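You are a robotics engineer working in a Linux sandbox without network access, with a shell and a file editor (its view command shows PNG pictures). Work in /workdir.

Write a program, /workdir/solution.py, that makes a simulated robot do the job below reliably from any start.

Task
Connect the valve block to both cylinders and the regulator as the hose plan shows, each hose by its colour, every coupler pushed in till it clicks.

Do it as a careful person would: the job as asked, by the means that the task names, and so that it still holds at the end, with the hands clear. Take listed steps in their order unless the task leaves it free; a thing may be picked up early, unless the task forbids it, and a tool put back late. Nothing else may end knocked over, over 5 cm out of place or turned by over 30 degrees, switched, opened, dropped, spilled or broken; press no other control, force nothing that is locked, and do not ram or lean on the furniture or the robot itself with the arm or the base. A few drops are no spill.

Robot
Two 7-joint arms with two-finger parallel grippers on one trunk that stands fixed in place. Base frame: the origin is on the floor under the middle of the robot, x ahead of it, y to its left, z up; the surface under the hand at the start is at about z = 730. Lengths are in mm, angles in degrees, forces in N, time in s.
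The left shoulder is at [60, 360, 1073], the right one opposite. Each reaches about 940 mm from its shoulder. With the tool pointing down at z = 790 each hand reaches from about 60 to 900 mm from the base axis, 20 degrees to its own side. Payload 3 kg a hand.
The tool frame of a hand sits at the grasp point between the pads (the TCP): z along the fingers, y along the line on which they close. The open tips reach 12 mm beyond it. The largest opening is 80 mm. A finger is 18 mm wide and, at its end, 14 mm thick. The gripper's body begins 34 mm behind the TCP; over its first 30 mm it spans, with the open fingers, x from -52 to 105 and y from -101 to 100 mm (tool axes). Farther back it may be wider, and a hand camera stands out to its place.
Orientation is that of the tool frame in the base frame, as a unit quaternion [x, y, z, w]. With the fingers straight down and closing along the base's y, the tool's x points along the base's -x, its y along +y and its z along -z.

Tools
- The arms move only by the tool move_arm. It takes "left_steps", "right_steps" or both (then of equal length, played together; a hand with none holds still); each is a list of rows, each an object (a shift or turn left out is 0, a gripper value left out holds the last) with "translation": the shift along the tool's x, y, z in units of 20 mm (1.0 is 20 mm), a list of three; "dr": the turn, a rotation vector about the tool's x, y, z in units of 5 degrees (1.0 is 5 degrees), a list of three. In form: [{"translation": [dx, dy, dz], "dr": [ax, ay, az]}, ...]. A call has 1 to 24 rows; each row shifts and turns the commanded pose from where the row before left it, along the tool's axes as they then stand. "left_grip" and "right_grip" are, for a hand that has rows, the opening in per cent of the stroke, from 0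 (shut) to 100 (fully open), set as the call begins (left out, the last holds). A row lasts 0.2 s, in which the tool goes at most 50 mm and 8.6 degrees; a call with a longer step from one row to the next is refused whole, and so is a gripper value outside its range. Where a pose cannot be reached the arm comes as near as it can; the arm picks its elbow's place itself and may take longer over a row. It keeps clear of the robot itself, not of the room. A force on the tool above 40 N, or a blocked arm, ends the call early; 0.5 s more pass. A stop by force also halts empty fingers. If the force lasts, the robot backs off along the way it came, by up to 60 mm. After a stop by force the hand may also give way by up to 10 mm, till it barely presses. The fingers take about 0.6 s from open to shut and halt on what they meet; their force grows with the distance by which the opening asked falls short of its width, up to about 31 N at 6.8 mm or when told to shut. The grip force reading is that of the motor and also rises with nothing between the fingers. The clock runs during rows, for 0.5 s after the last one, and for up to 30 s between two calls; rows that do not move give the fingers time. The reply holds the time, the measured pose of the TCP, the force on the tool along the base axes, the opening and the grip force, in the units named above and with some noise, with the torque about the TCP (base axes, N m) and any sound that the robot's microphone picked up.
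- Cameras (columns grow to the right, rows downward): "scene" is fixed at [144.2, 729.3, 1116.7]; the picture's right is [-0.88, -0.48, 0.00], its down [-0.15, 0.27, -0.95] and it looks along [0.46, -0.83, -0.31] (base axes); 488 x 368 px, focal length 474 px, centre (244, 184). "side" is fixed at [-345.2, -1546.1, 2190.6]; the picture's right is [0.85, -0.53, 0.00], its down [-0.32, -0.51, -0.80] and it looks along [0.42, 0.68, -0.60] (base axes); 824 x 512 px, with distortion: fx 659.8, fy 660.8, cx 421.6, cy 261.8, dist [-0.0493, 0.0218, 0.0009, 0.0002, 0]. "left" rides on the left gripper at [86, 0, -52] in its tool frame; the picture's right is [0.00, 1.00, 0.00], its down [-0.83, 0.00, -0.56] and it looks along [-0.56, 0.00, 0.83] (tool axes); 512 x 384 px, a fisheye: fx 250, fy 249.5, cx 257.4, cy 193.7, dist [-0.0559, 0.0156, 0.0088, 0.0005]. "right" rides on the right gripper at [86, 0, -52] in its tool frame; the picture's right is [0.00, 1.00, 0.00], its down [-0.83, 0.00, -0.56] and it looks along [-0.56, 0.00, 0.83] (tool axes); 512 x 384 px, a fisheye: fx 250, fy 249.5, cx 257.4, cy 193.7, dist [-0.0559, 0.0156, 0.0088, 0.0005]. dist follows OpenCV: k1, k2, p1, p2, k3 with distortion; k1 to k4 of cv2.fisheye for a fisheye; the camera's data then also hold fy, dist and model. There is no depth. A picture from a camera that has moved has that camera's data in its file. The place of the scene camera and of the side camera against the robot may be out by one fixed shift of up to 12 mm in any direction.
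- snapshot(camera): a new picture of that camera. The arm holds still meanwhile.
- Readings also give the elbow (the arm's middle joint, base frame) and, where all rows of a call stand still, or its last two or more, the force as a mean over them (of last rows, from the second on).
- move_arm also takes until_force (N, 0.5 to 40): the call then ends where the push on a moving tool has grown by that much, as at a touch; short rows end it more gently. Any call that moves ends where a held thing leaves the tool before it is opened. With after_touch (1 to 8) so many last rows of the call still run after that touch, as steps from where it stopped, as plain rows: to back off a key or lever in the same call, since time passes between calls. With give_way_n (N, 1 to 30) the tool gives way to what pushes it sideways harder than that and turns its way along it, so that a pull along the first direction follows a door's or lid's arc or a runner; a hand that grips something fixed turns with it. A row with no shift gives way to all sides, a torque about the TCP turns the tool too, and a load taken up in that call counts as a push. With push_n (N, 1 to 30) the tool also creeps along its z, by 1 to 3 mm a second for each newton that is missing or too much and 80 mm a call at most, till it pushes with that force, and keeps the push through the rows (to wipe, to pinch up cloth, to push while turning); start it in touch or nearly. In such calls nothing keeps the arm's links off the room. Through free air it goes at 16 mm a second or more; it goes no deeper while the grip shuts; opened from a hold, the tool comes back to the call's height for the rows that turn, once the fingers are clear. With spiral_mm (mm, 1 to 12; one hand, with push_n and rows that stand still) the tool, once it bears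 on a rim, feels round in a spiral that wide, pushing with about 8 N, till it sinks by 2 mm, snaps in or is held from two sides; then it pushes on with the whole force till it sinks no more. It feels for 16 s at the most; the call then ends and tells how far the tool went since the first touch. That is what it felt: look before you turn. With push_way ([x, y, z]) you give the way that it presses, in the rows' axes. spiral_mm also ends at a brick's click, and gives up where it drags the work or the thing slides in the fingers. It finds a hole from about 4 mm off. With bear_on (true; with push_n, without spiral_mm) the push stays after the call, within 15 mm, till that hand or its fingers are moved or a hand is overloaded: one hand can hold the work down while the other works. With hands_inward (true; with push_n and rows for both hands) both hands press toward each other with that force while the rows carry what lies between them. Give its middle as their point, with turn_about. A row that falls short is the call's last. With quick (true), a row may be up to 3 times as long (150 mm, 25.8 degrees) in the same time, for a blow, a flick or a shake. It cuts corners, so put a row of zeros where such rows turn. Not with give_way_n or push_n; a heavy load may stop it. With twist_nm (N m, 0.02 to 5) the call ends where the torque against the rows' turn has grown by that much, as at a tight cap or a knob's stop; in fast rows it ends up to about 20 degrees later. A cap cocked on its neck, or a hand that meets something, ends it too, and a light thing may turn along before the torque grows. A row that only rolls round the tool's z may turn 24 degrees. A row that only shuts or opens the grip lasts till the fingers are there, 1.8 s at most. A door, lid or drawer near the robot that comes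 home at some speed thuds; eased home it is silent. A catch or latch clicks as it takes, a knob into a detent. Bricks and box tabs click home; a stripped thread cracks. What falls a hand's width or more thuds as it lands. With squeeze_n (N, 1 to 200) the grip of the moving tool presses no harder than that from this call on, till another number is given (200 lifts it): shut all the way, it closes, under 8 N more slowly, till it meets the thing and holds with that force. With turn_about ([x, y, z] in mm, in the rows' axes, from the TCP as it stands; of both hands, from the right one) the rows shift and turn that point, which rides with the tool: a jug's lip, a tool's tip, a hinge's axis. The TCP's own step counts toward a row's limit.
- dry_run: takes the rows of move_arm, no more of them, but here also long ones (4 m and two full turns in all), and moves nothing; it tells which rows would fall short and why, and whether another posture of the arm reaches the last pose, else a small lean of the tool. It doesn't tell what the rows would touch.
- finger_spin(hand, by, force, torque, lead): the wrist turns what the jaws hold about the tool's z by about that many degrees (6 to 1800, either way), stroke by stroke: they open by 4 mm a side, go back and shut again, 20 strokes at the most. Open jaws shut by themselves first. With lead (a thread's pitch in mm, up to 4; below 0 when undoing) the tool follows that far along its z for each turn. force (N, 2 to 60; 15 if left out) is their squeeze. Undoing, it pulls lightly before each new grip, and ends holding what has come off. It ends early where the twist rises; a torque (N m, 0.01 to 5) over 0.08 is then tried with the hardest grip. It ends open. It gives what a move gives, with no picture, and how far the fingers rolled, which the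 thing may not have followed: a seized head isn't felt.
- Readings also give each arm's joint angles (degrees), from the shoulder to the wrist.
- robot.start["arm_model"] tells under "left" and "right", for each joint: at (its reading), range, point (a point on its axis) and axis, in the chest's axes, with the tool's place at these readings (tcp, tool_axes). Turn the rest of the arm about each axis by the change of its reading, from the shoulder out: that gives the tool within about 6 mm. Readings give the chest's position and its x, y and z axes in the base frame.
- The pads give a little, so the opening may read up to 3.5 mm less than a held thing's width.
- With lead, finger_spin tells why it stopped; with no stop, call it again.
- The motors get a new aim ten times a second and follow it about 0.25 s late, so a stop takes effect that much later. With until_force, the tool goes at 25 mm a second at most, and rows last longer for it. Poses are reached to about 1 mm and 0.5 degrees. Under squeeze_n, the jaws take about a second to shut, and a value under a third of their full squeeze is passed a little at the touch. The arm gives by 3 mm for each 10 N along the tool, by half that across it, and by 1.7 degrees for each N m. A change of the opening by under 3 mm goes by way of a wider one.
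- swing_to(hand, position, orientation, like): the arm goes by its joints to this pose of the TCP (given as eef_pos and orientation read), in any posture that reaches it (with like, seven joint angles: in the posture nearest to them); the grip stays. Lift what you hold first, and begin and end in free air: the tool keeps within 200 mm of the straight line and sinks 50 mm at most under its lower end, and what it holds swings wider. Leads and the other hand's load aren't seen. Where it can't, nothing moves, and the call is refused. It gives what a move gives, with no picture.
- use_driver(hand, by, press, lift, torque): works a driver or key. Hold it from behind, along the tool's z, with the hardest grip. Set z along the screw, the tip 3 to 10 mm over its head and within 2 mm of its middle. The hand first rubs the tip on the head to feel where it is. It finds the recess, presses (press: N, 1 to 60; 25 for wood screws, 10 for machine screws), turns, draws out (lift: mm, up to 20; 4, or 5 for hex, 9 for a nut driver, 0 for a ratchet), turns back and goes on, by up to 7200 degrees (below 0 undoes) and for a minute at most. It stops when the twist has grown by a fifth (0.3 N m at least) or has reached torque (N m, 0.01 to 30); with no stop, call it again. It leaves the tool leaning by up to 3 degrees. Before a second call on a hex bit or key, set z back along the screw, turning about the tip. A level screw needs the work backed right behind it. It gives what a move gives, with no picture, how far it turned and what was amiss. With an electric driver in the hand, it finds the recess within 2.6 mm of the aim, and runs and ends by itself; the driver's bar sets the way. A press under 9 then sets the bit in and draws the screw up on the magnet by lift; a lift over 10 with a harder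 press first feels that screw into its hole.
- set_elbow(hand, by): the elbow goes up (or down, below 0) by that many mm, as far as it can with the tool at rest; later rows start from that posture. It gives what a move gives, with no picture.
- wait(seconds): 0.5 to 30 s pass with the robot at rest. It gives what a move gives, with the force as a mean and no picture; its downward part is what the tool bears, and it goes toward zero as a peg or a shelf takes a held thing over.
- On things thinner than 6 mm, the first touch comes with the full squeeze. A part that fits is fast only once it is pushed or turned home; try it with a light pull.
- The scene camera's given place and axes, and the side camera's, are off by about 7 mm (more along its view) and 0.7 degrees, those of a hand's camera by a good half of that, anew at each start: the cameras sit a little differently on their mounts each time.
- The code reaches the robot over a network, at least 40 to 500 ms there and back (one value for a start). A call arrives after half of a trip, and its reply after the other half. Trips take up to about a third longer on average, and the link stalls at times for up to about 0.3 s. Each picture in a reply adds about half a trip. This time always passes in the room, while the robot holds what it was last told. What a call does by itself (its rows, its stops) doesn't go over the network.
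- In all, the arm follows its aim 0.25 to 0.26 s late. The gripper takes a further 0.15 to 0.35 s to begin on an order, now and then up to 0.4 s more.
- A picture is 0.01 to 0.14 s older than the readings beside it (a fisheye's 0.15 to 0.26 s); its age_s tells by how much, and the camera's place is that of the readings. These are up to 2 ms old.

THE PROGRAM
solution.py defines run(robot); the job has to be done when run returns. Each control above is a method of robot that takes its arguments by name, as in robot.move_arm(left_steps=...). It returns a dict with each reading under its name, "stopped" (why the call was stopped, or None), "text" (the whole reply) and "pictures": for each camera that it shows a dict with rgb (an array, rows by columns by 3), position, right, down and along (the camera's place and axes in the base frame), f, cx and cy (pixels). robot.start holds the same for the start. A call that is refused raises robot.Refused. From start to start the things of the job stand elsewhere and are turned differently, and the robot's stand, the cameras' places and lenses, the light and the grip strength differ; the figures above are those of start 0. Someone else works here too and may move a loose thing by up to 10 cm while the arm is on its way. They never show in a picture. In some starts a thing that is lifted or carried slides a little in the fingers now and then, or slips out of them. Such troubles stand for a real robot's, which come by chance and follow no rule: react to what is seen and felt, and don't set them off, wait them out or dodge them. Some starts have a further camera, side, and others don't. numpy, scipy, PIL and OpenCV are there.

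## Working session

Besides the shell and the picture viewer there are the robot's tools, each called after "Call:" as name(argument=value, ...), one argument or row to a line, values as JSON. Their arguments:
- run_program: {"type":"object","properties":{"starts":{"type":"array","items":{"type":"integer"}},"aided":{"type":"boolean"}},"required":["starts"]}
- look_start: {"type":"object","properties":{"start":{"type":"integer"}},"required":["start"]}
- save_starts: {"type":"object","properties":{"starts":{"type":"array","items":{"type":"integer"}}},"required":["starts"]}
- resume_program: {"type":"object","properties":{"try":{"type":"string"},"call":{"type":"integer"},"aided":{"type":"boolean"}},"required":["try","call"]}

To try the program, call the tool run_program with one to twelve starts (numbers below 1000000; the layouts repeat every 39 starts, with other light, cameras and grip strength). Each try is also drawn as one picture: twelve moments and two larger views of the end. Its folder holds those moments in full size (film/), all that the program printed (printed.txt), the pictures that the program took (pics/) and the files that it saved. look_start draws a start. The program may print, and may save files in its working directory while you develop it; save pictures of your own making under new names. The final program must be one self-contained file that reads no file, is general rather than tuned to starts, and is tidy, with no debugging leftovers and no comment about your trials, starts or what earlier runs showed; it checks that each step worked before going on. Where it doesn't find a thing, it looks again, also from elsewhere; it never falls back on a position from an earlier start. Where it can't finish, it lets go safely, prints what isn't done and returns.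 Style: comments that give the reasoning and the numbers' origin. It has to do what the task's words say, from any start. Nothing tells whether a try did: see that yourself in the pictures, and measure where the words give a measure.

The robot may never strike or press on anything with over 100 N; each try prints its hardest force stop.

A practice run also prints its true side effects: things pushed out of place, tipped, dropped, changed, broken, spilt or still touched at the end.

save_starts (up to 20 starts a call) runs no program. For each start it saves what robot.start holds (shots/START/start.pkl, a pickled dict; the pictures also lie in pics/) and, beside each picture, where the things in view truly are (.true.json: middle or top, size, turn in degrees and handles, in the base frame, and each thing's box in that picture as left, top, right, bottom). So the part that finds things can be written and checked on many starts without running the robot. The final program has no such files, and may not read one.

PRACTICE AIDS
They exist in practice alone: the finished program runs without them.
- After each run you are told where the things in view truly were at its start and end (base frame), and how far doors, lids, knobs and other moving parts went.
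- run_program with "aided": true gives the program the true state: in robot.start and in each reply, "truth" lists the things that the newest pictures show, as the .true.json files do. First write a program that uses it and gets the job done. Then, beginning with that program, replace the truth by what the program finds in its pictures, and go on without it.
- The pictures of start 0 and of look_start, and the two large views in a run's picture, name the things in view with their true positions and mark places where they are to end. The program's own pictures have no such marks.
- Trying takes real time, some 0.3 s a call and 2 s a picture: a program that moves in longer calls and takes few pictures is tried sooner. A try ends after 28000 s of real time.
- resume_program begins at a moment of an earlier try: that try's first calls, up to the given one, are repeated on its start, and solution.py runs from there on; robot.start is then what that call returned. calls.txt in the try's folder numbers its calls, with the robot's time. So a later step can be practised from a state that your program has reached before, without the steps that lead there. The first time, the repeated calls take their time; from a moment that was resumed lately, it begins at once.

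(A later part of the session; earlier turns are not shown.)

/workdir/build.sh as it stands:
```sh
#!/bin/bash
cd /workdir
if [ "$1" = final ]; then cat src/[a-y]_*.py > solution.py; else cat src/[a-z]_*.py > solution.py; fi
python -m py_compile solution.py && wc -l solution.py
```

```bash
cd /workdir && cat src/c_view.py src/d_rig.py src/e_colour.py src/f_plan.py src/g_table.py
```

```text
# ---------------------------------------------------------------------------- pictures

def picture_axes(picture):
    axes = np.array([picture["right"], picture["down"], picture["along"]]).T
    return Rotation.from_matrix(axes).as_matrix()


class View:
    """A picture of a hand's fisheye camera, with the means to find rig points in it."""

    FINGER_ROW = 252        # the fingers and the gripper's body fill the rows below
    LENS_RADIUS = 248       # beyond this the picture is black

    def __init__(self, arm, picture):
        self.arm, self.picture = arm, picture
        self.rgb = picture["rgb"].astype(np.float32)
        self.focal = np.array([picture["f"], picture["fy"]])
        self.middle = np.array([picture["cx"], picture["cy"]])
        self.base_axes = picture_axes(picture)
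        self.place_camera(arm.rig, arm.mount_error)

    def place_camera(self, rig, mount_error):
        rig_axes = rotation(rig[3])
        place = self.picture["position"] - self.arm.offset + self.base_axes @ mount_error[:3]
        twist = Rotation.from_rotvec(mount_error[3:], degrees=True).as_matrix()
        self.place = (place - rig[:3]) @ rig_axes
        self.axes = rig_axes.T @ self.base_axes @ twist

    def project(self, points):
        local = (points - self.place) @ self.axes
        across = np.hypot(local[..., 0], local[..., 1]) + 1e-9
        angle = np.arctan2(across, local[..., 2])
        k1, k2, k3, k4 = self.picture["dist"]
        square = angle * angle
        radius = angle * (1 + square * (k1 + square * (k2 + square * (k3 + square * k4))))
        return self.middle + self.focal * local[..., :2] * (radius / across)[..., None]

    def shows(self, uv):
        """Whether these pixels are in the picture and clear of the gripper."""
        return ((uv[..., 1] > 1) & (uv[..., 1] < self.FINGER_ROW)
                & (np.linalg.norm(uv - self.middle, axis=-1) < self.LENS_RADIUS))

    def blueness(self):
        return np.log((self.rgb[..., 2] + 8) / (self.rgb[..., 0] + 8))


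# ---------------------------------------------------------------------------- the rig

def find_rig(views):
    """The rig's rough (x, y, z, yaw), from views whose frame is still the table's; or None.

    Every place at the ports' height is scored for a blue ring on a plain face; the row of
    ten ports is then slid and turned over that map.
    """
    cell = 2.0
    xs, ys = np.arange(500, 900, cell), np.arange(-850, 750, cell)
    x, y = np.meshgrid(xs, ys, indexing="ij")
    points = np.stack([x, y, 0 * x + PORT_Z], -1)
    rings = np.zeros(x.shape, np.float32)
    for view in views:
        blue, uv = view.blueness(), view.project(points)
        left, up = view.project(points + [0, 1, 0]) - uv, view.project(points + [0, 0, 1]) - uv
        spokes = [a * left + b * up for a, b in heading(np.arange(0, 360, 45))]
        ring = np.mean([sample(blue, uv + 7 * spoke) for spoke in spokes], 0)
        face = np.array([sample(blue, uv + 15 * spoke) for spoke in spokes])
        rings = np.maximum(rings, ramp(ring - face.max(0), 0, 0.25) * (np.ptp(face, axis=0) < 0.4))
    rings = ndimage.maximum_filter(rings, 3)
    best, rig = 5.5, None       # more than half of the ten rings must show
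    for yaw in np.arange(-20, 20.1, 0.4):
        offsets = np.round(np.outer(PORT_Y, heading(yaw + 90)) / cell).astype(int)
        score = ndimage.uniform_filter(sum(np.roll(rings, -offset, (0, 1)) for offset in offsets), 3)
        i, j = np.unravel_index(score.argmax(), score.shape)
        if score[i, j] > best:
            best, rig = score[i, j], np.array([xs[i], ys[j], TABLE_Z, yaw])
    return rig


def find_ring(view, port):
    """The pixel at the middle of a port's ring, looked for within 14 mm; or None."""
    cell = 0.4
    span = np.arange(-27, 27.1, cell)
    y, z = np.meshgrid(span, span)
    ray = port - view.place
    if not view.shows(view.project(port + [0, 0, 10])) or ray[0] < 0.35 * np.linalg.norm(ray):
        return None
    patch = sample(view.blueness(), view.project(port + np.stack([0 * y, y, z], -1)))
    radius = np.hypot(y, z)[35:-35, 35:-35]
    ring = ramp(radius, RING_RADII[0] - 0.7, RING_RADII[0] + 0.7)
    ring *= ramp(radius, RING_RADII[1] + 0.7, RING_RADII[1] - 0.7)
    match = cv2.matchTemplate(patch, ring.astype(np.float32), cv2.TM_CCOEFF_NORMED)
    if match.max() < 0.6:
        return None
    row, column = ndimage.center_of_mass(np.maximum(match - 0.93 * match.max(), 0))
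    return view.project(port + [0, (column - 35) * cell, (row - 35) * cell])


def calibrate(arm, views):
    """Fit the rig's pose and the camera's seat to the rings; False if they fit badly."""
    for _ in range(2):      # the second round finds the rings in better rectified patches
        seen = [(view, port, find_ring(view, port)) for view in views for port in PORTS]
        seen = [item for item in seen if item[2] is not None]
        if len(seen) < 16:
            return False

        def misses(values):
            for view in views:
                view.place_camera(values[:4], values[4:])
            pixels = [view.project(port) - uv for view, port, uv in seen]
            # A ring is off by some 0.15 px, the seat by some 4 mm and 0.4 degrees.
            return np.r_[np.ravel(pixels) / 0.15, (values[2] - TABLE_Z) / 0.1, values[4:7] / 4, values[7:] / 0.5]

        fit = least_squares(misses, np.r_[arm.rig, arm.mount_error], x_scale="jac")
        fit = least_squares(misses, fit.x, loss="cauchy", f_scale=2, x_scale="jac")
        spread = np.median(np.abs(misses(fit.x)))
    if spread > 3:
        return False
    arm.mount_error = fit.x[4:]
    arm.set_rig(fit.x[:4])
    return True


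# ---------------------------------------------------------------------------- colours

# What red, yellow, green and blue add to a pixel's shares of R, G and B (a third each once
# the picture is divided by the table's colour), and what anything grey or black adds.
TINTS = np.array([[0.21, -0.11, -0.09], [0.11, 0.07, -0.17], [-0.13, 0.12, 0.02], [-0.22, -0.06, 0.29]], np.float32)
GREY_TINT = np.array([-0.04, -0.01, 0.06], np.float32)
METAL = len(COLOURS)


def classify(ratio, backdrop):
    """How surely each pixel is of each of COLOURS and, last, bare metal.

    `ratio` is the picture over the table's colour, `backdrop` the brightness round about.
    Black is dark or, where it glints, a dull grey; the shadows and blurred edges that line
    the coloured things look the same and are left out.
    """
    light = ratio.mean(-1) + 0.02
    tint = (ratio + 0.02) / (3 * light[..., None]) - 1 / 3
    sizes = np.linalg.norm(TINTS, axis=1)
    along = tint @ TINTS.T / sizes
    aligned = along / (np.linalg.norm(tint, axis=-1, keepdims=True) + 1e-6)
    colours = ramp(along / sizes, 0.28, 0.55) * ramp(aligned, 0.75, 0.9)
    coloured = colours.max(-1)
    grey = ramp(tint @ GREY_TINT / (GREY_TINT @ GREY_TINT), 0.3, 0.7)
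    black = ramp(ratio.max(-1) / backdrop - 0.4 * grey, 0.64, 0.46)
    black *= 1 - cv2.dilate(coloured, np.ones((5, 5)))
    return np.dstack([colours, black, grey * (1 - coloured) * (1 - black)])


# ---------------------------------------------------------------------------- the hose plan

# The share of R, G and B that the ink of each of COLOURS takes from the paper's white.
INKS = np.array([[0.08, 0.68, 0.68], [0.0, 0.12, 0.7], [0.68, 0.24, 0.55], [0.7, 0.42, 0.0], [0.7, 0.7, 0.7]])


def read_plan(view):
    """The colour that the plan gives each port, or None if the picture doesn't tell.

    The plan draws the ports to half scale as a row of dots, 239 mm up on a board that leans
    back by 25 degrees, and a line runs down from each dot. A comb with the ports' spacing is
    moved about until all its teeth lie on ink; the lines' colours are then read under them.
    """
    paper = cv2.morphologyEx(cv2.blur(view.rgb, (3, 3)), cv2.MORPH_CLOSE, np.ones((15, 15)))
    taken = cv2.GaussianBlur(np.maximum(1 - view.rgb / (paper + 1), 0), (0, 0), 0.8)
    ink = taken.max(-1)
    places = np.stack(np.meshgrid(np.arange(100, 300, 3), np.arange(-200, 200, 2)), -1).reshape(-1, 1, 2)
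    best = np.zeros(len(PORTS))
    for yaw in range(-16, 17, 2):
        dots = places + np.outer(0.505 * (PORT_Y - PORT_Y.mean()), heading(yaw + 90))
        teeth = np.array([view.project(np.insert(dots - 0.42 * down * heading(yaw), 2, 239 - 0.91 * down, -1))
                          for down in (0, 22, 34)])
        found = np.min([sample(ink, uv) for uv in teeth], 0) * view.shows(teeth[0])
        k = np.sqrt(found).sum(-1).argmax()
        if np.sqrt(found[k]).sum() > np.sqrt(best).sum():
            best, lines = found[k], sample(taken, teeth[1:, k])
    if best.min() < 0.15:
        return None
    upper, lower = (lines @ INKS.T / np.linalg.norm(INKS, axis=1)).argmax(-1)
    return upper if (upper == lower).all() and (np.bincount(upper, minlength=len(COLOURS)) == 2).all() else None


# ---------------------------------------------------------------------------- the table

# The map of the table has a cell to the millimetre; its rows run along x, its columns along y.
MAP_FROM, MAP_TO = np.array([-500, -610]), np.array([6, 545])
MAP_POINTS = np.stack(np.meshgrid(*map(np.arange, MAP_FROM, MAP_TO), [5], indexing="ij"), -1)[:, :, 0]


def map_values(layer, points):
    """A map's values at (..., 2) rig places."""
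    uv = (points - MAP_FROM)[..., ::-1].reshape(-1, points.shape[-2], 2)
    return sample(layer, uv).reshape(points.shape[:-1])


def patch(along, across, step=2.0):
    """A grid of (along, across) offsets over two ranges."""
    grids = [np.linspace(a, b, int((b - a) / step) + 1) for a, b in (along, across)]
    return np.stack(np.meshgrid(*grids), -1).reshape(-1, 2)


def laid(offsets, point, yaw):
    """The rig places of such offsets, about one or many points with their yaws."""
    point, yaw = np.asarray(point)[..., None, :], np.asarray(yaw)[..., None]
    return point + offsets[:, :1] * heading(yaw) + offsets[:, 1:] * heading(yaw + 90)


def mirrored(offsets):
    return np.vstack([offsets, offsets * [1, -1]])


def straight_run(coupler, count=RUN_POINTS):
    return coupler - RUN_STEP * np.outer(np.arange(count), [*heading(coupler[2]), 0])


class Survey:
    """The table from straight above, each cell as the nearest view shows it."""

    def __init__(self):
        self.places = []        # of the camera
        self.range = np.full(MAP_POINTS.shape[:2], np.inf)
        self.cover = np.zeros((*self.range.shape, METAL + 1), np.float32)

    def add(self, view):
        uv = view.project(MAP_POINTS)
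        shown, height = view.shows(uv), view.place[2]
        # The distance to each cell, counted longer the more aslant it is seen.
        distance = np.where(shown, ((MAP_POINTS - view.place) ** 2).sum(-1) / height, np.inf)
        rgb = sample(view.rgb, uv)
        view.arm.table_colour = np.median(rgb[distance < 2.2 * height], 0)
        ratio = np.where(shown[..., None], rgb / view.arm.table_colour, 1).astype(np.float32)
        backdrop = ndimage.percentile_filter(ratio[::4, ::4].mean(-1), 70, size=13)
        cover = classify(ratio, cv2.resize(backdrop, ratio.shape[1::-1]) + 0.01)
        nearer = distance < self.range
        self.cover[nearer], self.range[nearer] = cover[nearer], distance[nearer]
        self.places.append(view.place)

    def shows_closely(self, point):
        return any(z < 250 and np.hypot(x - point[0], y - point[1]) < 90 for x, y, z in self.places)

    def seen_over(self, port):
        """The (x, y, yaw) on the map of a plugged coupler, which is well above the table."""
        place = min(self.places, key=lambda place: np.linalg.norm(port - place) ** 2 / place[2])
        ray = port - [BODY_END, 0, 0] - place
        return np.r_[place[:2] + ray[:2] * (5 - place[2]) / ray[2], 0]


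@dataclass
class End:
    """A loose end of a hose.

    Its run is (x, y, yaw toward the tip) every RUN_STEP from the coupler's middle on.
    """
    colour: int
    run: np.ndarray
    seen: bool          # False if the coupler is hidden, and guessed from the hose's run
    far: np.ndarray = None      # where the hose's other coupler is


class Table:
    """The hoses and loose couplers that a survey shows."""

    # The look of a coupler: (offsets, weight of its colour, weight of bare metal).
    PATTERN = (
        (patch((-12, 12), (-7, 7)), 1.0, 0.0),                      # hexagon
        (mirrored(patch((-14, 14), (10, 14))), -0.5, 0.0),          # table beside it
        (patch((15, 19), (-10, 10)), -0.25, 0.0),                   # its front shoulder
        (patch((-19, -15), (-10, 10)), -0.25, 0.0),                 # its rear shoulder
        (patch((16, 24), (-2, 2)), 0.0, 0.15),                      # tip
        (patch((-21, -15), (-2, 2)), 0.0, 0.15),                    # ferrule
        (patch((-40, -26), (-2, 2)), 0.35, 0.0),                    # hose
        (patch((28, 42), (-4, 4)), -0.2, 0.0),                      # no hose beyond the tip
    )

    def __init__(self, survey, plan, filled):
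        self.layers = [cv2.GaussianBlur(layer, (0, 0), 0.8) for layer in cv2.split(survey.cover)]
        self.hoses = {}     # the loose ends of each colour
        for colour in np.unique(plan[~filled]):
            ports = PORTS[filled & (plan == colour)]
            ends = [End(colour, self.trace(colour, place), True) for place in self.find_couplers(colour)[:2 - len(ports)]]
            if len(ports):
                ends = ends or [self.hidden_end(colour, self.trace(colour, survey.seen_over(ports[0])))]
                ends[0].far = ports[0, :2] - [BODY_END, 0]
            elif ends:
                ends += [self.hidden_end(colour, ends[0].run)] * (2 - len(ends))
                ends[0].far, ends[1].far = ends[1].run[0, :2], ends[0].run[0, :2]
            if ends:
                self.hoses[colour] = ends

    def likeness(self, colour, point, yaw):
        score = 0
        for offsets, own, metal in self.PATTERN:
            layer = self.layers[colour if own else METAL]
            score = score + (own or metal) * map_values(layer, laid(offsets, point, yaw)).mean(-1)
        return score

    def find_couplers(self, colour):
        """The (x, y, yaw) where the pattern fits, best first; tried where the colour is wide."""
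        width, fits = cv2.GaussianBlur(self.layers[colour], (0, 0), 5), []
        peaks = np.argwhere((width > 0.55) & (width == cv2.dilate(width, np.ones((15, 15)))))
        for peak in sorted(peaks, key=lambda peak: -width[tuple(peak)])[:10]:
            best = np.r_[peak + MAP_FROM, 0.0]
            for shift, turns in ((3.0, np.arange(-180, 180, 12)), (1.5, np.arange(-9, 10, 3)), (0.5, np.arange(-3, 4))):
                shifts = shift * np.arange(-2, 3)
                tries = best + np.stack(np.meshgrid(shifts, shifts, turns), -1).reshape(-1, 3)
                scores = self.likeness(colour, tries[:, :2], tries[:, 2])
                best = tries[scores.argmax()]
            fits.append((scores.max(), best))
        kept = []
        for score, place in sorted(fits, key=lambda fit: -fit[0]):
            if score > 0.95 and all(np.linalg.norm(place[:2] - other[:2]) > 14 for other in kept):
                kept.append(place)
        return kept

    def trace(self, colour, coupler):
        """The run of a hose from its coupler's (x, y, yaw), by a beam search.

        Other colours count for a little, which carries the search under crossing hoses.
        """
        own = cv2.GaussianBlur(self.layers[colour], (0, 0), 1.5)
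        worth = np.maximum(own, 0.3 * np.max(self.layers[:METAL], 0))
        turns = np.arange(-12.0, 13, 4)
        runs, scores = straight_run(coupler, 6)[None], np.zeros(1)
        while runs.shape[1] < RUN_POINTS:
            yaws = runs[:, -1, 2:] + turns
            points = runs[:, -1:, :2] - RUN_STEP * heading(yaws)
            totals = (scores[:, None] + map_values(worth, points) - (turns / 24) ** 2).ravel()
            states = np.dstack([points, yaws]).reshape(-1, 3)
            order = np.argsort(-totals)
            firsts = np.unique(np.round(states[order] / [1.5, 1.5, 4]), axis=0, return_index=True)[1]
            kept = order[np.sort(firsts)[:60]]
            runs, scores = np.hstack([runs[kept // len(turns)], states[kept, None]]), totals[kept]
        support = np.cumsum(map_values(own, runs[:1, :, :2])[0] - 0.15)
        run = runs[0, :max(support.argmax(), 5) + 1]
        run[:, 2] = ndimage.uniform_filter1d(run[:, 2], 5, mode="nearest")
        return run

    @staticmethod
    def hidden_end(colour, run):
        """The far end of a run, taking the hose to go straight on where it isn't seen."""
        back = run[::-1] + [0, 0, 180]
        missing = RUN_POINTS - len(run)
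        coupler = np.r_[back[0, :2] + missing * RUN_STEP * heading(back[0, 2]), back[0, 2]]
        return End(colour, np.vstack([straight_run(coupler, missing), back]), False)

    def lies_on(self, upper, lower):
        """Whether one hose crosses over another: the lower one's colour has the deeper gap.

        Black isn't told well beside a colour, so there the colour's gap alone decides.
        """
        runs = [self.hoses[colour][0].run[6:-5, :2] for colour in (upper, lower)]
        near = np.linalg.norm(runs[0][:, None] - runs[1], axis=-1) < 4.5
        if not near.any():
            return False
        least = [0.5 if COLOURS[colour] == "black" else map_values(self.layers[colour], run[None, close]).min()
                 for colour, run, close in zip((upper, lower), runs, (near.any(1), near.any(0)))]
        return least[0] > least[1]
```

```bash
cd /workdir && cat src/h_planner.py src/z_debug.py; cat dev/det.sh; ls runs runs/018*
```

```text
# ---------------------------------------------------------------------------- choosing a step

# A plugged hose loops out to 235 from the ports. The lanes lie beyond that, and far enough
# apart for the open fingers, which reach 27 to either side of a coupler.
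LANES = (-410, -365, -320, -275, -230)
# From this far off the ports, the gripper's 202 mm bar clears any plugged coupler.
FREE_X = -145.0
# A coupler is plugged holding it 7 behind its middle, which leaves the tip free.
GRIP_BEHIND, GRIP_OPENING, PINCH_OPENING = 7.0, 26.0, 18.0

# The gripper's low points as (ahead, aside, behind the TCP), felt out against the blocks.
OUTLINE = np.array(
    [(a, y, 34) for a in (-18, 18) for y in np.linspace(-101, 101, 15)]         # bar
    + [(a, y, 44) for a in np.linspace(24, 52, 8) for y in (-18, 0, 18)]        # bump on its back
    + [(a, y, 43) for a in (-45, -65, -85, -105) for y in (-30, -10, 10, 30)]   # camera
    + [(a, y, -12) for a in (-9, 9) for y in (-14, 0, 14)])                     # fingertips


def table_pose(point, yaw, lean):
    """The pose in which the fingertips just touch the table."""
    return tool_pose([*point, np.abs(heading(lean)) @ [12.5, 8]], yaw, lean)


def seated_pose(port, lean):
    """Where the TCP is when a coupler that was gripped on the table is home in a port."""
    return shifted(table_pose([-BODY_END - GRIP_BEHIND, PORT_Y[port]], 0, lean), z=PORT_Z - LYING_Z)


def fits(pose, filled):
    """Whether the gripper can come down to a pose beside the rig and the plugged couplers."""
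    plugs = [[FERRULE_END - BODY_END - 2, y - 9, y + 9, PORT_Z + 9] for y in PORT_Y[filled]]
    front, right, left, top = np.vstack([RIG_BOXES, *plugs]).T
    x, y, z = (pose[:3] + OUTLINE @ rotation(*pose[3:]).T).T[..., None]
    return not np.any((x > front - 4) & (y > right - 4) & (y < left + 4) & (z < top + 1))


def pulled_run(far, yaw, pull=10.0):
    """The run of a hose that is drawn straight, dragging its far end along a little."""
    return straight_run(np.r_[far + (SPAN + pull) * heading(yaw), yaw])


def bent_run(far, straight, bend):
    """The run of a plugged hose that leaves its port straight and then bends with a radius of 120."""
    yaws = 180 - bend * ramp(RUN_STEP * np.arange(RUN_POINTS), straight, straight + 120 * np.radians(abs(bend)))
    return np.c_[far + RUN_STEP * np.cumsum(heading(yaws), 0), yaws][::-1]


def swing(start, finish, pivot, lift):
    """The way of a hand that lifts a hose, swings it about its far end and lays it down.

    A lifted hose spans less, so the hand keeps nearer by a fifth of the lift.
    """
    way = np.linspace(start, finish, 4)
    before, after = (start[:2] - pivot) @ [1, 1j], (finish[:2] - pivot) @ [1, 1j]
    bearings = np.angle(before, deg=True) + np.linspace(0, np.angle(after / before, deg=True), 4)
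    way[:, :2] = pivot + (np.linspace(abs(before), abs(after), 4)[:, None] - lift / 5) * heading(bearings)
    return [start, *shifted(way, z=lift), finish]


@dataclass
class Step:
    """What to do next. The hand comes down on the table at the first pose of the way."""
    cost: float
    kind: str
    colour: int
    arm: Arm
    way: list
    opening: float
    port: int = None
    lane: float = None


def cheapest(steps):
    return min(filter(None, steps), key=lambda step: step.cost, default=None)


class Planner:
    """Weighs the steps that the table allows.

    A step that was tried before costs more each time, so that another gets its turn.
    """

    def __init__(self, job, table):
        self.job, self.table, self.hoses = job, table, table.hoses
        self.anything = np.max(table.layers, 0)
        self.others = [np.max(table.layers[:k] + table.layers[k + 1:METAL], 0) for k in range(METAL)]

    def depth(self, colour):
        return -self.hoses[colour][0].run[:, 0].mean()

    def lay_out(self):
        """A step that brings a hose into its lane; None when all lie in theirs.

        The lanes fill from the outside in, with the uppermost and outermost hose first.
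        """
        lanes = self.job.lanes
        waiting = [colour for colour in self.hoses if colour not in lanes]
        load = {lower: sum(self.table.lies_on(upper, lower) for upper in waiting if upper != lower) for lower in waiting}
        for colour in [*lanes, *sorted(waiting, key=lambda colour: (load[colour], -self.depth(colour)))]:
            if colour not in self.hoses or sum(step.colour == colour for step in self.job.spent) >= 7:
                continue
            lane = lanes[colour] if colour in lanes else LANES[len(lanes)]
            inmost = FREE_X if lane == LANES[-1] else lane + 25
            steps = []
            for end in self.hoses[colour]:
                if not lane - 25 < end.run[0, 0] < inmost:
                    lift = 20 if load.get(colour) else 85
                    steps += [self.shift(end, self.lane_runs(end, lane), lift), self.rake(end, 8)]
            if not steps:
                lanes[colour] = lane
            elif step := cheapest(steps):
                step.lane = lane
                return step
        return None

    @staticmethod
    def lane_runs(end, lane):
        """The (cost, run) that bring an end into a lane, with spares for the edge of the reach.

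        The last swing should be the smaller one, as it leaves the hose straighter.
        """
        runs = []
        for short, pull in product((0, 15), (10, 60)):
            yaw = np.degrees(np.arccos(np.clip((lane + short - end.far[0]) / (SPAN + pull), -0.9, 0.9)))
            run = pulled_run(end.far, np.copysign(yaw, end.run[0, 1] - end.far[1]), pull)
            runs.append((abs(lane - end.far[0]) / 100 + short / 15 + pull / 40, run))
        return runs

    def connect(self):
        """A step toward plugging: a hose that is begun comes first, then the innermost."""
        best = None
        for rank, colour in enumerate(sorted(self.hoses, key=lambda colour: (len(self.hoses[colour]), self.depth(colour)))):
            base = 18 * rank
            best = cheapest([best] + [self.plug(end, base) for end in self.hoses[colour]])
            if best is None or best.cost > base + 6:
                for end in self.hoses[colour]:
                    best = cheapest([best, self.shift(end, self.better_runs(end, base + 6), 70), self.rake(end, base + 12)])
        return best

    def area(self, layer, offsets, place):
        """The square millimetres that a layer covers in a patch about an (x, y, yaw)."""
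        return 4 * map_values(layer, laid(offsets, place[:2], place[2])).sum(-1)

    def repeats(self, kind, colour, point):
        """How often this kind of step was spent on this hose, the more so at this place."""
        return sum(1 if np.linalg.norm(step.way[0][:2] - point[:2]) < 15 else 0.3
                   for step in self.job.spent if (step.kind, step.colour) == (kind, colour))

    def lies_bare(self, end, index):
        """Whether the hose shows at a point of its run, and is down on the table there."""
        point = end.run[index, :2]
        aloft = len(self.hoses[end.colour]) == 1 and np.linalg.norm(point - end.far) < 160
        return not aloft and map_values(self.table.layers[end.colour], point[None, None])[0, 0] > 0.4

    def side_of(self, end):
        """1 if this end is to go into its hose's left port, -1 for the right one."""
        left, right = self.job.filled[self.job.plan == end.colour]
        return 1 if right or (not left and end.run[0, 1] > end.far[1]) else -1

    def plug_way(self, end, coupler):
        """The arm, poses and port for plugging an end that lies at (x, y, yaw); or None.

        The yaw is counted so that the hose forms a plain U. The valve and the regulator need
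        the hand to lean back; at the cylinders it may stand upright, which reaches farther.
        """
        side, filled = self.side_of(end), self.job.filled
        port = np.flatnonzero(self.job.plan == end.colour)[::side][0]
        yaw = nearest_angle(coupler[2], 110 * side)
        for lean in (15, 6, -3):
            way = [table_pose(coupler[:2] - GRIP_BEHIND * heading(yaw), yaw, lean), seated_pose(port, lean)]
            if fits(way[0], filled) and (lean == 15 or fits(way[1], filled)) and (arm := self.job.arm_for(*way)):
                return arm, way, port
        return None

    def plug(self, end, cost):
        coupler, others = end.run[0], self.others[end.colour]
        in_the_way = self.area(self.anything, mirrored(patch((-16, 2), (13, 27))), coupler)
        found = end.seen and in_the_way < 45 and self.plug_way(end, coupler)
        if not found:
            return None
        arm, way, port = found
        # On top of a hose the coupler would sit too high in the fingers.
        cost += in_the_way / 15 + self.area(others, patch((-30, 32), (-14, 14)), coupler) / 10
        if len(self.hoses[end.colour]) == 2:
            # A hose that is pushed rather than drawn along its lane buckles into the next.
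            cost += max(SPAN + 45 + end.far[0] - self.side_of(end) * (PORT_Y[port] - end.far[1]), 0) / 40
        cost += 5 * self.repeats("plug", end.colour, way[0])
        return Step(cost, "plug", end.colour, arm, way, GRIP_OPENING, port=port)

    def better_runs(self, end, cost):
        """The best few (cost, run) in which an end would lie clear and could be plugged.

        The hose springs back a little, so each comes with a second run that must do as well.
        """
        side, coupler = self.side_of(end), end.run[0]
        if len(self.hoses[end.colour]) == 1:
            pairs = [(bent_run(end.far, straight, side * bend), bent_run(end.far, straight, side * (bend - 10)))
                     for straight, bend in product(range(40, 201, 32), range(60, 121, 15))]
        else:
            chord = np.angle((coupler[:2] - end.far) @ [1, 1j], deg=True)
            pairs = [(pulled_run(end.far, chord + turn, pull),) for turn, pull in product(range(-40, 41, 8), (10, 80, 150))]
        room = ndimage.distance_transform_edt(self.others[end.colour] < 0.5).astype(np.float32)
        tried = [step.way[-1][:2] for step in self.job.spent if step.colour == end.colour]
        options = []
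        for pair in pairs:
            x, y, _ = target = pair[0][0]
            distance = np.linalg.norm(target[:2] - coupler[:2])
            if LANES[0] - 20 < x < FREE_X - 15 and abs(y + 30) < 500 and distance > 25:
                clearance = min(map_values(room, run[None, :6, :2]).min() for run in pair)
                again = sum(np.linalg.norm(pair[0][:, :2] - point, axis=1).min() < 15 for point in tried)
                options.append((cost + distance / 100 + 8 * ramp(clearance, 50, 15) + 4 * again, pair))
        good = ((cost, pair[0]) for cost, pair in sorted(options, key=lambda option: option[0])
                if all(self.plug_way(end, run[0]) for run in pair))
        return list(islice(good, 5))

    def holds(self, end):
        """The best few (cost, index in the run, opening) to take hold of an end.

        The coupler is tall enough to be gripped by fingers that rest on a neighbouring hose;
        the hose itself needs bare table on both sides.
        """
        others, options = self.others[end.colour], []
        if end.seen:
            cost = self.area(self.anything, mirrored(patch((-9, 9), (13, 27))), end.run[0]) / 25
            options.append((cost + self.area(others, patch((-14, 14), (-10, 10)), end.run[0]) / 25, 0, GRIP_OPENING))
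        for index, place in enumerate(end.run[:60]):
            if index > 6 and self.lies_bare(end, index):
                cost = 1 + index * RUN_STEP / 40 + self.area(others, patch((-10, 10), (-6, 6)), place) / 15
                cost += self.area(self.anything, mirrored(patch((-10, 10), (8, 24))), place) / 12
                options.append((cost, index, PINCH_OPENING))
        options = [(cost + 5 * self.repeats("shift", end.colour, end.run[index]), index, opening)
                   for cost, index, opening in options
                   if fits(table_pose(end.run[index, :2], nearest_angle(2 * end.run[index, 2], 0) / 2, 0), self.job.filled)]
        kept = []
        for option in sorted(options):
            if all(abs(option[1] - other[1]) > 6 for other in kept):
                kept.append(option)
        return kept[:5]

    def shift(self, end, targets, lift):
        """Take hold of an end and lay it down in one of the (cost, run) given.

        The hand may face either way along the hose, and lean if that brings it into reach.
        """
        pairs = sorted(product(self.holds(end), targets), key=lambda pair: pair[0][0] + pair[1][0])
        for (cost, index, opening), (more, run) in pairs:
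            here, there = end.run[index], run[index]
            turn = nearest_angle(there[2] - here[2], 0)
            for lean in (0, 12, -12):
                ways = [swing(table_pose(here[:2], yaw, lean), table_pose(there[:2], yaw + turn, lean), end.far, lift)
                        for yaw in nearest_angle(here[2] + np.array([0, 180]), -turn / 2)]
                ways = [way for way in ways if fits(way[0], self.job.filled) and fits(way[-1], self.job.filled)]
                for way in sorted(ways, key=lambda way: min(arm.strain(*way) for arm in self.job.arms)):
                    if arm := self.job.arm_for(*way):
                        return Step(cost + more, "shift", end.colour, arm, way, opening)
        return None

    def rake(self, end, cost):
        """Set the shut fingers down behind a hose at the rail and draw it out.

        About 100 mm from the coupler, the hose's end follows without swinging round. The hand
        leans far back, so that its body clears the blocks.
        """
        options = []
        for index, (x, y, yaw) in enumerate(end.run[:60]):
            if index < 10 or min(x, end.run[0, 0]) < FREE_X + 20 or abs(heading(yaw)[0]) > 0.75 or not self.lies_bare(end, index):
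                continue
            edge = end.run[np.abs(end.run[:, 1] - y) < 15, 0].max()
            for gap in (14, 10, 7, 21, 28):
                start = table_pose([edge + gap, y], 0, 22)
                if fits(start, self.job.filled):
                    more = abs(index * RUN_STEP - 110) / 50 + abs(gap - 14) / 5 + 4 * self.repeats("rake", end.colour, start)
                    more += self.area(self.others[end.colour], patch((-8, 12), (-16, 16)), start[[0, 1, 3]]) / 25
                    options.append((cost + more, start))
        for cost, start in sorted(options, key=lambda option: option[0])[:8]:
            way = [start, np.r_[FREE_X, start[1:]]]
            if arm := self.job.arm_for(*way):
                return Step(cost, "rake", end.colour, arm, way, 0)
        return None


# ======================= DEBUG =======================
import pickle, time as _time
LOG = []
_PAL = np.array([[230,30,30],[240,210,0],[0,170,60],[30,90,255],[0,0,0],[200,170,230]], np.float32)
def _r(x, n=0): return np.round(np.asarray(x, float), n).tolist() if n else np.round(np.asarray(x, float)).astype(int).tolist()
_STATE = dict(n=0, table=None, t=0)
def _out(*a):
    with open('detail.txt', 'a') as f: print(*a, file=f)
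def _draw(T, step):
    L = np.dstack(T.layers); im = np.clip(255*(1-L.sum(-1, keepdims=True)), 0, 255) + L@_PAL
    im = np.ascontiguousarray(np.clip(im, 0, 255).astype(np.uint8))
    px = lambda p: (np.round((np.asarray(p)-MAP_FROM)[..., ::-1])).astype(np.int32)
    for e in sum(T.hoses.values(), []):
        cv2.polylines(im, [px(laid(np.array([[-13,-9],[13,-9],[26,0],[13,9],[-13,9]]), e.run[0,:2], e.run[0,2]))], True, (255,0,255) if e.seen else (0,200,200), 1)
        for p in e.run[::3]: cv2.circle(im, tuple(px(p[:2]).tolist()), 1, (255,255,255), -1)
    if step:
        for p, c in ((step.way[0], (255,120,0)), (step.way[-1], (0,200,200))):
            cv2.polylines(im, [px(laid(np.array([[-9,-27],[9,-27],[9,27],[-9,27]]), p[:2], p[3]))], True, c, 2)
        cv2.polylines(im, [px(np.array(step.way)[:, :2])], False, (255,120,0), 1)
    im = np.ascontiguousarray(im[::-1, ::-1])
    if step: cv2.putText(im, f"{_STATE['n']} {step.kind} {COLOURS[step.colour]} {step.arm.hand[0]} {step.cost:.1f}", (10, 495), 0, 1.1, (0,0,0), 2)
    return im
_pinit = Planner.__init__
def _pi(self, job, table): _STATE['table'] = table; _pinit(self, job, table)
Planner.__init__ = _pi
_best = Job.next_step
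def _pbest(self, sights):
    t = _time.process_time(); s = _best(self, sights)
    _out('  plan', s and (s.kind, COLOURS[s.colour], s.arm.hand, round(float(s.cost), 1), _r(s.way[0][[0,1,3,4]])), 'cpu', round(_time.process_time()-t, 1))
    return s
Job.next_step = _pbest
_look = Arm.look
def _alook(self):
    r = self.robot.snapshot(camera=self.hand)
    pic = dict(r['pictures'][self.hand]); v = View(self, pic)
    pic = dict(pic, rgb=cv2.imencode('.jpg', pic['rgb'][..., ::-1], [1, 97, cv2.IMWRITE_JPEG_SAMPLING_FACTOR, cv2.IMWRITE_JPEG_SAMPLING_FACTOR_444])[1])
    LOG.append(dict(n=_STATE['n'], hand=self.hand, pic=pic, truth=r.get('truth'), pose=self.pose(), width=self.width(), filled=_STATE['job'].filled.copy(), aim=self.aim.copy(), table=self.table_colour, lanes=dict(_STATE['job'].lanes) if _STATE['job'].lanes is not None else None, plan=_STATE['job'].plan))
    return v
Arm.look = _alook
_call = Arm.call
def _acall(self, rows, opening=None, **o):
    r = _call(self, rows, opening, **o); _STATE['t'] = r['time_s']
    extra = [l for l in r['text'].split('\n') if not l.startswith(('left_', 'right_', 'time_s', 'chest'))]
    _out('    ', r['time_s'], self.hand[0], len(rows), {k: v for k, v in o.items() if k != 'push_way'}, opening, _r(self.pose(), 1), 'F', _r(self.force(), 1), 'w', self.width(), 'j', _r(self.read('joint angles')), ' | '.join(extra)[:330])
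    if 'spiral_mm' in o: _STATE['sp'].append(('+' if 'snap' in r['text'] else 'NO') + str(_r(self.pose()[:3] - _STATE['step'].way[-1][:3])).replace(' ', ''))
    if 'pop' in r['text'] or 'thud' in r['text']: print('HEARD', [l for l in extra if 'heard' in l])
    return r
Arm.call = _acall
_do = Job.do
def _jdo(self, step):
    cv2.imwrite(f"map{_STATE['n']:02d}.png", _draw(_STATE['table'], step)[..., ::-1])
    _out('STEP', _STATE['n'], step.kind, COLOURS[step.colour], step.arm.hand, step.port, _r(step.way[0]), _r(step.way[-1]))
    _STATE.update(step=step, sp=[]); _do(self, step)
    print(f"{_STATE['n']}{step.kind[0]}{'rygbk'[step.colour]}{''.join(_STATE['sp'])}", end=' ')
    _STATE['n'] += 1
Job.do = _jdo
_so = stand_off
def stand_off(view, port):
    r = _so(view, port); print(f"c{port}:{r}", end=' '); return r
_init = Job.__init__
def _jinit(self, robot): _STATE['job'] = self; _init(self, robot)
Job.__init__ = _jinit
_run = run
def run(robot):
    try:
        _run(robot)
        if _STATE['job'].plan is not None:
            j = _STATE['job']; cv2.imwrite(f"map{_STATE['n']:02d}.png", _draw(_STATE['table'], None)[..., ::-1])
    finally:
        j = _STATE['job']
        pickle.dump(dict(log=LOG, start=robot.start, plan=j.plan, cal={a.hand: (a.rig, a.mount_error) for a in j.arms}), open('log.pkl', 'wb'))

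INJECT = False
if INJECT:
    _carry = carry
    _rng = np.random.default_rng()
    def carry(arm, *poses, **options):
        st = _STATE['step']
        if st.kind == 'plug' and _rng.random() < 0.3 and _STATE.get('drops', 0) < 4:
            _STATE['drops'] = _STATE.get('drops', 0) + 1
            f = _rng.uniform(0.4, 2.0); k = int(f)
            p = poses[k] + (poses[k + 1] - poses[k]) * (f - k)
            arm.go(*poses[:k + 1], p, **options)
            arm.still(4, opening=24); arm.travel(shifted(arm.aim, z=25)); arm.still(3, opening=0)
            raise Setback(f"DROP at {_r(p[:4])}")
        return _carry(arm, *poses, **options)
# det.sh run from to
awk -v a="$2" -v b="$3" '/^STEP/{n=$2} n>=a && n<=b && n!=""' runs/$1/detail.txt | sed -E 's/(left|right) joints allow[^|]*\|?//; s/stops so far[^|]*\|?//; s/the (left|right) tool went since the first touch://; s/stopped in row ([0-9]+) \((left|right) hand\):/stop\1/; s/; the commanded.*//; s/the force on the tool changed by as much as was asked/touch/; s/None //; s/\{\} //; s/^ +//' | cut -c1-${4:-220}
runs:
003_start0
004_start0
005_start0
006_start0
007_start0
008_start0
009_start0
009_start14
009_start20
009_start31
009_start34
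009_start5
010_start39
010_start44
010_start48
010_start53
010_start59
010_start61
010_start66
010_start73
011_start44
012_start0
012_start1
012_start2
012_start3
013_start0
014_start1
014_start10
014_start28
014_start3
014_start31
014_start33
015_start1
016_start1
017_start21
017_start23
017_start37
017_start40
017_start49
017_start67
018_start11
018_start4
018_start6
018_start7
018_start8
018_start9

runs/018_start11:
calls.txt
detail.txt
film
film.png
log.pkl
map00.png
map01.png
map02.png
map03.png
map04.png
map05.png
map06.png
map07.png
map08.png
map09.png
map10.png
map11.png
map12.png
map13.png
map14.png
map15.png
map16.png
map17.png
map18.png
map19.png
map20.png
map21.png
map22.png
map23.png
map24.png
map25.png
map26.png
map27.png
map28.png
map29.png
map30.png
map31.png
map32.png
map33.png
map34.png
map35.png
pics
printed.txt
solution.py

runs/018_start4:
calls.txt
detail.txt
film
film.png
log.pkl
map00.png
map01.png
map02.png
map03.png
map04.png
map05.png
map06.png
map07.png
map08.png
map09.png
map10.png
map11.png
map12.png
map13.png
map14.png
map15.png
map16.png
map17.png
map18.png
map19.png
map20.png
map21.png
map22.png
map23.png
map24.png
map25.png
map26.png
map27.png
map28.png
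map29.png
map30.png
pics
printed.txt
solution.py

runs/018_start6:
calls.txt
detail.txt
film
film.png
log.pkl
map00.png
map01.png
map02.png
map03.png
map04.png
map05.png
map06.png
map07.png
map08.png
map09.png
map10.png
map11.png
map12.png
map13.png
map14.png
map15.png
map16.png
map17.png
map18.png
map19.png
map20.png
map21.png
map22.png
map23.png
map24.png
map25.png
map26.png
map27.png
map28.png
map29.png
map30.png
map31.png
map32.png
map33.png
map34.png
pics
printed.txt
solution.py

runs/018_start7:
calls.txt
detail.txt
film
film.png
log.pkl
map00.png
map01.png
map02.png
map03.png
map04.png
map05.png
map06.png
map07.png
map08.png
map09.png
map10.png
map11.png
map12.png
map13.png
map14.png
map15.png
map16.png
map17.png
map18.png
map19.png
map20.png
map21.png
map22.png
map23.png
map24.png
map25.png
map26.png
map27.png
map28.png
map29.png
pics
printed.txt
solution.py

runs/018_start8:
calls.txt
detail.txt
film
film.png
log.pkl
map00.png
map01.png
map02.png
map03.png
map04.png
map05.png
map06.png
map07.png
map08.png
map09.png
map10.png
map11.png
map12.png
map13.png
map14.png
map15.png
map16.png
map17.png
map18.png
map19.png
map20.png
map21.png
map22.png
map23.png
map24.png
map25.png
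map26.png
map27.png
map28.png
map29.png
map30.png
map31.png
map32.png
map33.png
map34.png
map35.png
map36.png
map37.png
map38.png
map39.png
pics
printed.txt
solution.py

runs/018_start9:
calls.txt
detail.txt
film
film.png
log.pkl
map00.png
map01.png
map02.png
map03.png
map04.png
map05.png
map06.png
map07.png
map08.png
map09.png
map10.png
map11.png
map12.png
map13.png
map14.png
map15.png
map16.png
map17.png
map18.png
map19.png
map20.png
map21.png
map22.png
map23.png
map24.png
map25.png
map26.png
map27.png
map28.png
map29.png
pics
printed.txt
solution.py
```

```bash
cd /workdir && ./build.sh final && for r in 7 8 9; do echo == $r; cat runs/018_start$r/printed.txt | head -40; done; echo; bash dev/det.sh 018_start9 1 1 300; echo; bash dev/det.sh 018_start7 26 26 300; echo; bash dev/det.sh 018_start8 31 31 300
```

```text
1211 solution.py
== 7
0sy 1sy 2sk 3sk 4sr 5sr 6rb 7sb 8sb 9rg 10sg 11sg 12pg+[2,1,2] HEARD ['heard: thud']
plug green: DROP at [-78, 310, 122, 0]
c0:None c0:None c0:None 13pg 14sg 15pg+[1,-1,2] 16pb+[0,0,1] 17pb+[1,1,2] 18pr+[2,0,0] plug red: DROP at [-62, 190, 97, 0]
c1:None c1:None c1:None 19pr plug red: something lies under the fingers
c1:None c1:None c1:None 20pr 21sr 22pr+[1,0,1] 23pk+[0,1,3] 24pk+[2,0,1] 25py+[0,0,2] shift yellow: the arm didn't get there
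26sy 27sy 28py+[2,1,1] c0:1.5 c1:0.0 c2:0.0 c3:1.0 c4:0.5 c5:0.0 c6:0.0 c7:0.0 c8:-0.5 c9:-0.5 == 8
0sy 1sy 2sk 3sk 4sr 5sr 6sg 7sg 8rb 9rb 10sb 11pb+[1,1,1] 12pb+[0,1,0] 13pg+[1,0,0] 14sg 15pg+[1,1,1] HEARD ['heard: thud']
plug red: DROP at [-68, 190, 107, 0]
c1:None c1:None c1:None 16pr 17sr 18sr 19pr+[-2,0,1] HEARD ['heard: thud']
plug red: DROP at [-108, 31, 125, -16]
c2:None c2:None c2:None 20pr 21pr+[-1,0,1] plug black: DROP at [-211, 42, 125, 42]
c5:None c5:None c5:None 22pk 23pk+[3,1,0] 24sk HEARD ['heard: thud']
plug black: DROP at [-70, -40, 109, 0]
c5:None c5:None c5:None 25pk shift black: something lies under the fingers
26sk 27py+[-1,1,1] shift black: the arm was stopped
28sk shift black: the fingers didn't close on it alone
29sk shift black: the fingers didn't close on it alone
30sk shift yellow: the arm didn't get there
31sy shift black: the fingers didn't close on it alone
32sk shift black: the arm was stopped
33sk plug black: the fingers didn't close on it alone
c5:None c5:None c5:None 34pk 35pk+[1,0,-2] shift yellow: the way down is blocked
36sy HEARD ['heard: thud']
37sy 38py+[1,1,0] c0:0.5 c1:0.5 c2:0.0 c3:0.5 c4:0.5 c5:0.5 c6:0.0 c7:0.5 c8:1.0 c9:0.0 == 9
0sy shift yellow: the arm didn't get there
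1sy 2sy 3sk 4sk 5sr 6sr 7rb 8sb 9sb 10rg 11rg 12sg 13pg+[0,-1,1] 14sg 15pg+[0,-1,2] plug blue: the way down is blocked
c9:None c9:None c9:None 16pb 17pb+[3,0,0] 18pb+[0,0,2] 19pr+[-2,0,2] HEARD ['heard: thud']
plug red: DROP at [-78, 80, 121, 0]
c2:None c2:None c2:None 20pr 21sr 22pr+[1,-2,1] 23pk+[1,0,0] 24sk 25pk+[0,0,2] 26py+[1,1,1] 27sy 28py+[0,0,2] c0:0.5 c1:-0.5 c2:0.5 c3:1.0 c4:0.5 c5:0.0 c6:0.5 c7:0.5 c8:0.5 c9:-0.5 
STEP 1 shift yellow left [-248, -294, 14, -74, 12, 0] [-410, -324, 14, -90, 12, 0]
175.2 l 14 26.0 [-177.3, -167.6, 172.4, -5.1, -17.1, -0.4] F [0.2, -0.3, 0.8] w 26.0 j [45, 76, 16, 20, -3, 97, 45] left hand out of reach, approached as far as the arm can: row 2 (row 2: the arm is stretched; short by 13.0 mm and 6.0 degrees) | 
176.8 l 3 32.0 [-177.2, -167.6, 172.3, -5.1, -17.1, -0.4] F [0.0, 0.0, -0.4] w 31.8 j [45, 76, 16, 20, -3, 97, 45] 
178.2 l 3 [-178.0, -165.4, 201.9, -5.2, -17.3, -0.2] F [-0.5, 0.1, 0.3] w 31.8 j [44, 68, 15, 30, -1, 94, 46] 
179.1 l 1 [-178.0, -165.6, 201.6, -5.1, -17.3, -0.3] F [-0.1, -0.3, 0.1] w 31.8 j [44, 68, 15, 30, -1, 94, 46] 
182.3 l 12 [-77.2, 212.1, 264.4, 0.0, -20.0, 0.3] F [0.1, 0.7, 0.3] w 31.8 j [12, 27, 9, 90, 2, 82, 19] 
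183.2 l 1 [-81.5, 210.4, 260.1, -0.2, -20.0, -0.4] F [0.1, -0.3, 0.2] w 31.8 j [12, 26, 9, 92, 3, 81, 19] 
186.2 l 8 [-292.5, 209.8, 264.1, -0.1, -20.1, -0.1] F [-0.8, -0.2, 0.1] w 31.8 j [14, -6, 13, 136, 11, 69, 21] 
187.0 l 1 [-290.0, 209.7, 258.5, -0.0, -20.2, -0.0] F [-0.8, -0.1, 0.9] w 31.8 j [14, -5, 13, 135, 11, 68, 21] 
190.2 r 10 [-287.9, -267.7, 260.4, -0.0, -19.7, -0.0] F [0.3, 0.3, -0.1] w 21.8 j [-14, -15, 17, 144, 5, 70, -1] 
193.2 r 8 [-78.7, -267.7, 261.5, -0.0, -19.7, -0.0] F [0.5, 0.1, 0.0] w 21.8 j [-12, 21, 16, 101, -4, 79, 6] 
plan ('shift', 'yellow', 'left', 6.7, [-258, -257, -74, 12]) cpu 1.7
198.4 r 11 [-367.7, -526.8, 368.9, 0.3, 0.1, 0.1] F [-0.5, -1.0, -0.2] w 21.8 j [-33, -34, -6, 147, -4, 67, -37] 
199.2 r 1 [-368.9, -532.9, 369.8, -0.1, -0.0, 0.0] F [0.2, 0.9, -1.2] w 21.8 j [-34, -33, -6, 146, -4, 67, -37] 
202.7 l 15 [-211.2, -194.9, 158.6, -0.0, -20.0, -0.0] F [-0.2, 0.1, 1.1] w 31.8 j [46, 72, 17, 30, 0, 91, 53] left hand out of reach, approached as far as the arm can: row 12 (row 12: the arm is stretched; short by 28.0 mm and 0.0 degrees) | 
plan ('shift', 'yellow', 'left', 6.7, [-258, -260, -75, 12]) cpu 1.4

STEP 26 shift yellow left [-418, -235, 12, -129, 0, 0] [-336, -204, 12, -90, 0, 0]
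1388.5 l 19 26.0 [-366.8, -235.1, 149.3, -13.5, -17.6, -0.2] F [-1.3, -0.3, 0.0] w 25.5 j [62, 74, 10, 27, 5, 90, 52] left hand out of reach, approached as far as the arm can: row 3 (row 3: the arm is stretched; short by 4.0 mm and 7.0 degrees) |  
1390.0 l 3 31.5 [-366.8, -235.1, 149.3, -13.5, -17.6, -0.2] F [0.1, 0.2, 0.2] w 31.5 j [62, 74, 10, 27, 5, 90, 52]  
1391.5 l 3 [-367.7, -234.0, 172.0, -13.5, -17.6, -0.2] F [0.8, -0.6, 0.2] w 31.5 j [62, 73, 10, 26, 4, 92, 52]  
1392.6 l 1 [-367.6, -234.0, 172.1, -13.5, -17.6, -0.2] F [-0.1, -0.1, -0.1] w 31.5 j [62, 73, 10, 26, 4, 92, 52]  
1396.5 l 14 [-288.1, 211.7, 257.9, -0.1, -20.0, 0.0] F [0.1, 0.4, 0.1] w 31.5 j [26, -1, 6, 131, 12, 68, 26]  
1399.7 l 8 [-78.7, 209.7, 258.5, -0.1, -20.0, 0.0] F [0.6, -0.2, 0.2] w 31.5 j [23, 30, 0, 86, 8, 83, 21]  
1403.8 r 9 [-289.9, -271.8, 260.9, -0.3, -19.8, -0.1] F [0.2, 0.2, -0.3] w 22.5 j [-5, -14, 1, 144, -1, 70, -3]  
1407.0 r 8 [-79.6, -269.8, 259.4, -0.3, -19.8, -0.1] F [0.4, 0.2, 0.2] w 22.5 j [-4, 20, 2, 101, -1, 79, -2]  
plan ('shift', 'yellow', 'left', 12.0, [-396, -210, -131, 0]) cpu 0.5
1411.1 r 10 [-371.0, -482.1, 369.7, 0.1, -0.1, 0.1] F [-0.4, 0.6, -0.7] w 22.5 j [-22, -35, -16, 146, -10, 68, -32]  
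1414.8 l 15 [-336.8, -209.8, 150.2, -0.1, -20.0, 0.0] F [-0.2, -0.5, 0.4] w 31.5 j [56, 61, 11, 52, 8, 78, 60]  
plan ('shift', 'yellow', 'left', 12.0, [-396, -208, -131, 0]) cpu 0.5

STEP 31 shift yellow left [-404, -230, 12, -121, 0, 0] [-307, -200, 12, -75, 0, 0]
1704.1 l 18 26.0 [-350.9, -227.7, 145.5, -13.2, -17.7, 0.0] F [0.5, 0.3, 0.2] w 25.6 j [61, 73, 9, 28, 5, 90, 51] left hand out of reach, approached as far as the arm can: row 3 (row 3: the arm is stretched; short by 3.0 mm and 7.0 degrees) |  head pan, tilt: [-5.7, 46.3]
1705.7 l 3 31.6 [-350.8, -227.7, 145.3, -13.2, -17.7, 0.0] F [0.1, 0.0, 0.0] w 31.8 j [61, 73, 9, 28, 5, 90, 51]  head pan, tilt: [-5.7, 46.3]
1707.4 l 3 [-351.2, -226.4, 169.1, -13.2, -17.7, 0.0] F [-0.2, -0.0, -0.6] w 31.8 j [61, 74, 11, 24, 3, 94, 52]  head pan, tilt: [-5.7, 46.3]
1708.6 l 1 [-351.2, -226.3, 169.4, -13.2, -17.7, 0.0] F [-0.1, -0.2, -0.1] w 31.8 j [61, 74, 11, 24, 3, 94, 52]  head pan, tilt: [-5.7, 46.3]
1712.7 l 14 [-290.6, 210.2, 258.6, -0.2, -19.8, -0.2] F [-0.1, 1.0, -0.0] w 31.8 j [27, -2, 5, 131, 12, 68, 26]  head pan, tilt: [-5.7, 46.3]
1716.0 l 8 [-77.9, 210.3, 261.4, -0.3, -19.7, -0.1] F [0.5, -0.2, -0.2] w 31.8 j [22, 30, 2, 85, 7, 83, 21]  head pan, tilt: [-5.7, 46.3]
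1719.4 r 9 [-289.7, -272.7, 260.8, -0.5, -19.9, -0.1] F [0.4, 0.7, 0.0] w 22.1 j [-24, -15, 19, 144, 3, 70, -7]  head pan, tilt: [-5.7, 46.3]
1722.9 r 8 [-79.6, -275.0, 264.3, -0.5, -19.9, -0.1] F [0.8, 0.0, 0.4] w 22.1 j [-22, 21, 22, 100, -8, 80, 3]  head pan, tilt: [-5.7, 46.3]
1723.8 r 1 [-79.8, -270.1, 260.0, -0.0, -19.8, -0.1] F [0.2, 0.0, -0.3] w 22.1 j [-22, 22, 22, 101, -8, 79, 3]  head pan, tilt: [-5.7, 46.3]
plan ('shift', 'black', 'right', 26.1, [-214, -258, -33, 0]) cpu 1.2
1728.1 r 6 [-152.1, -257.1, 149.5, -0.0, -19.9, -0.1] F [0.2, -0.0, -0.6] w 22.1 j [-22, 20, 21, 122, -8, 60, 4]  head pan, tilt: [-5.7, 46.3]
plan ('shift', 'black', 'right', 26.1, [-213, -256, -35, 0]) cpu 1.2
```

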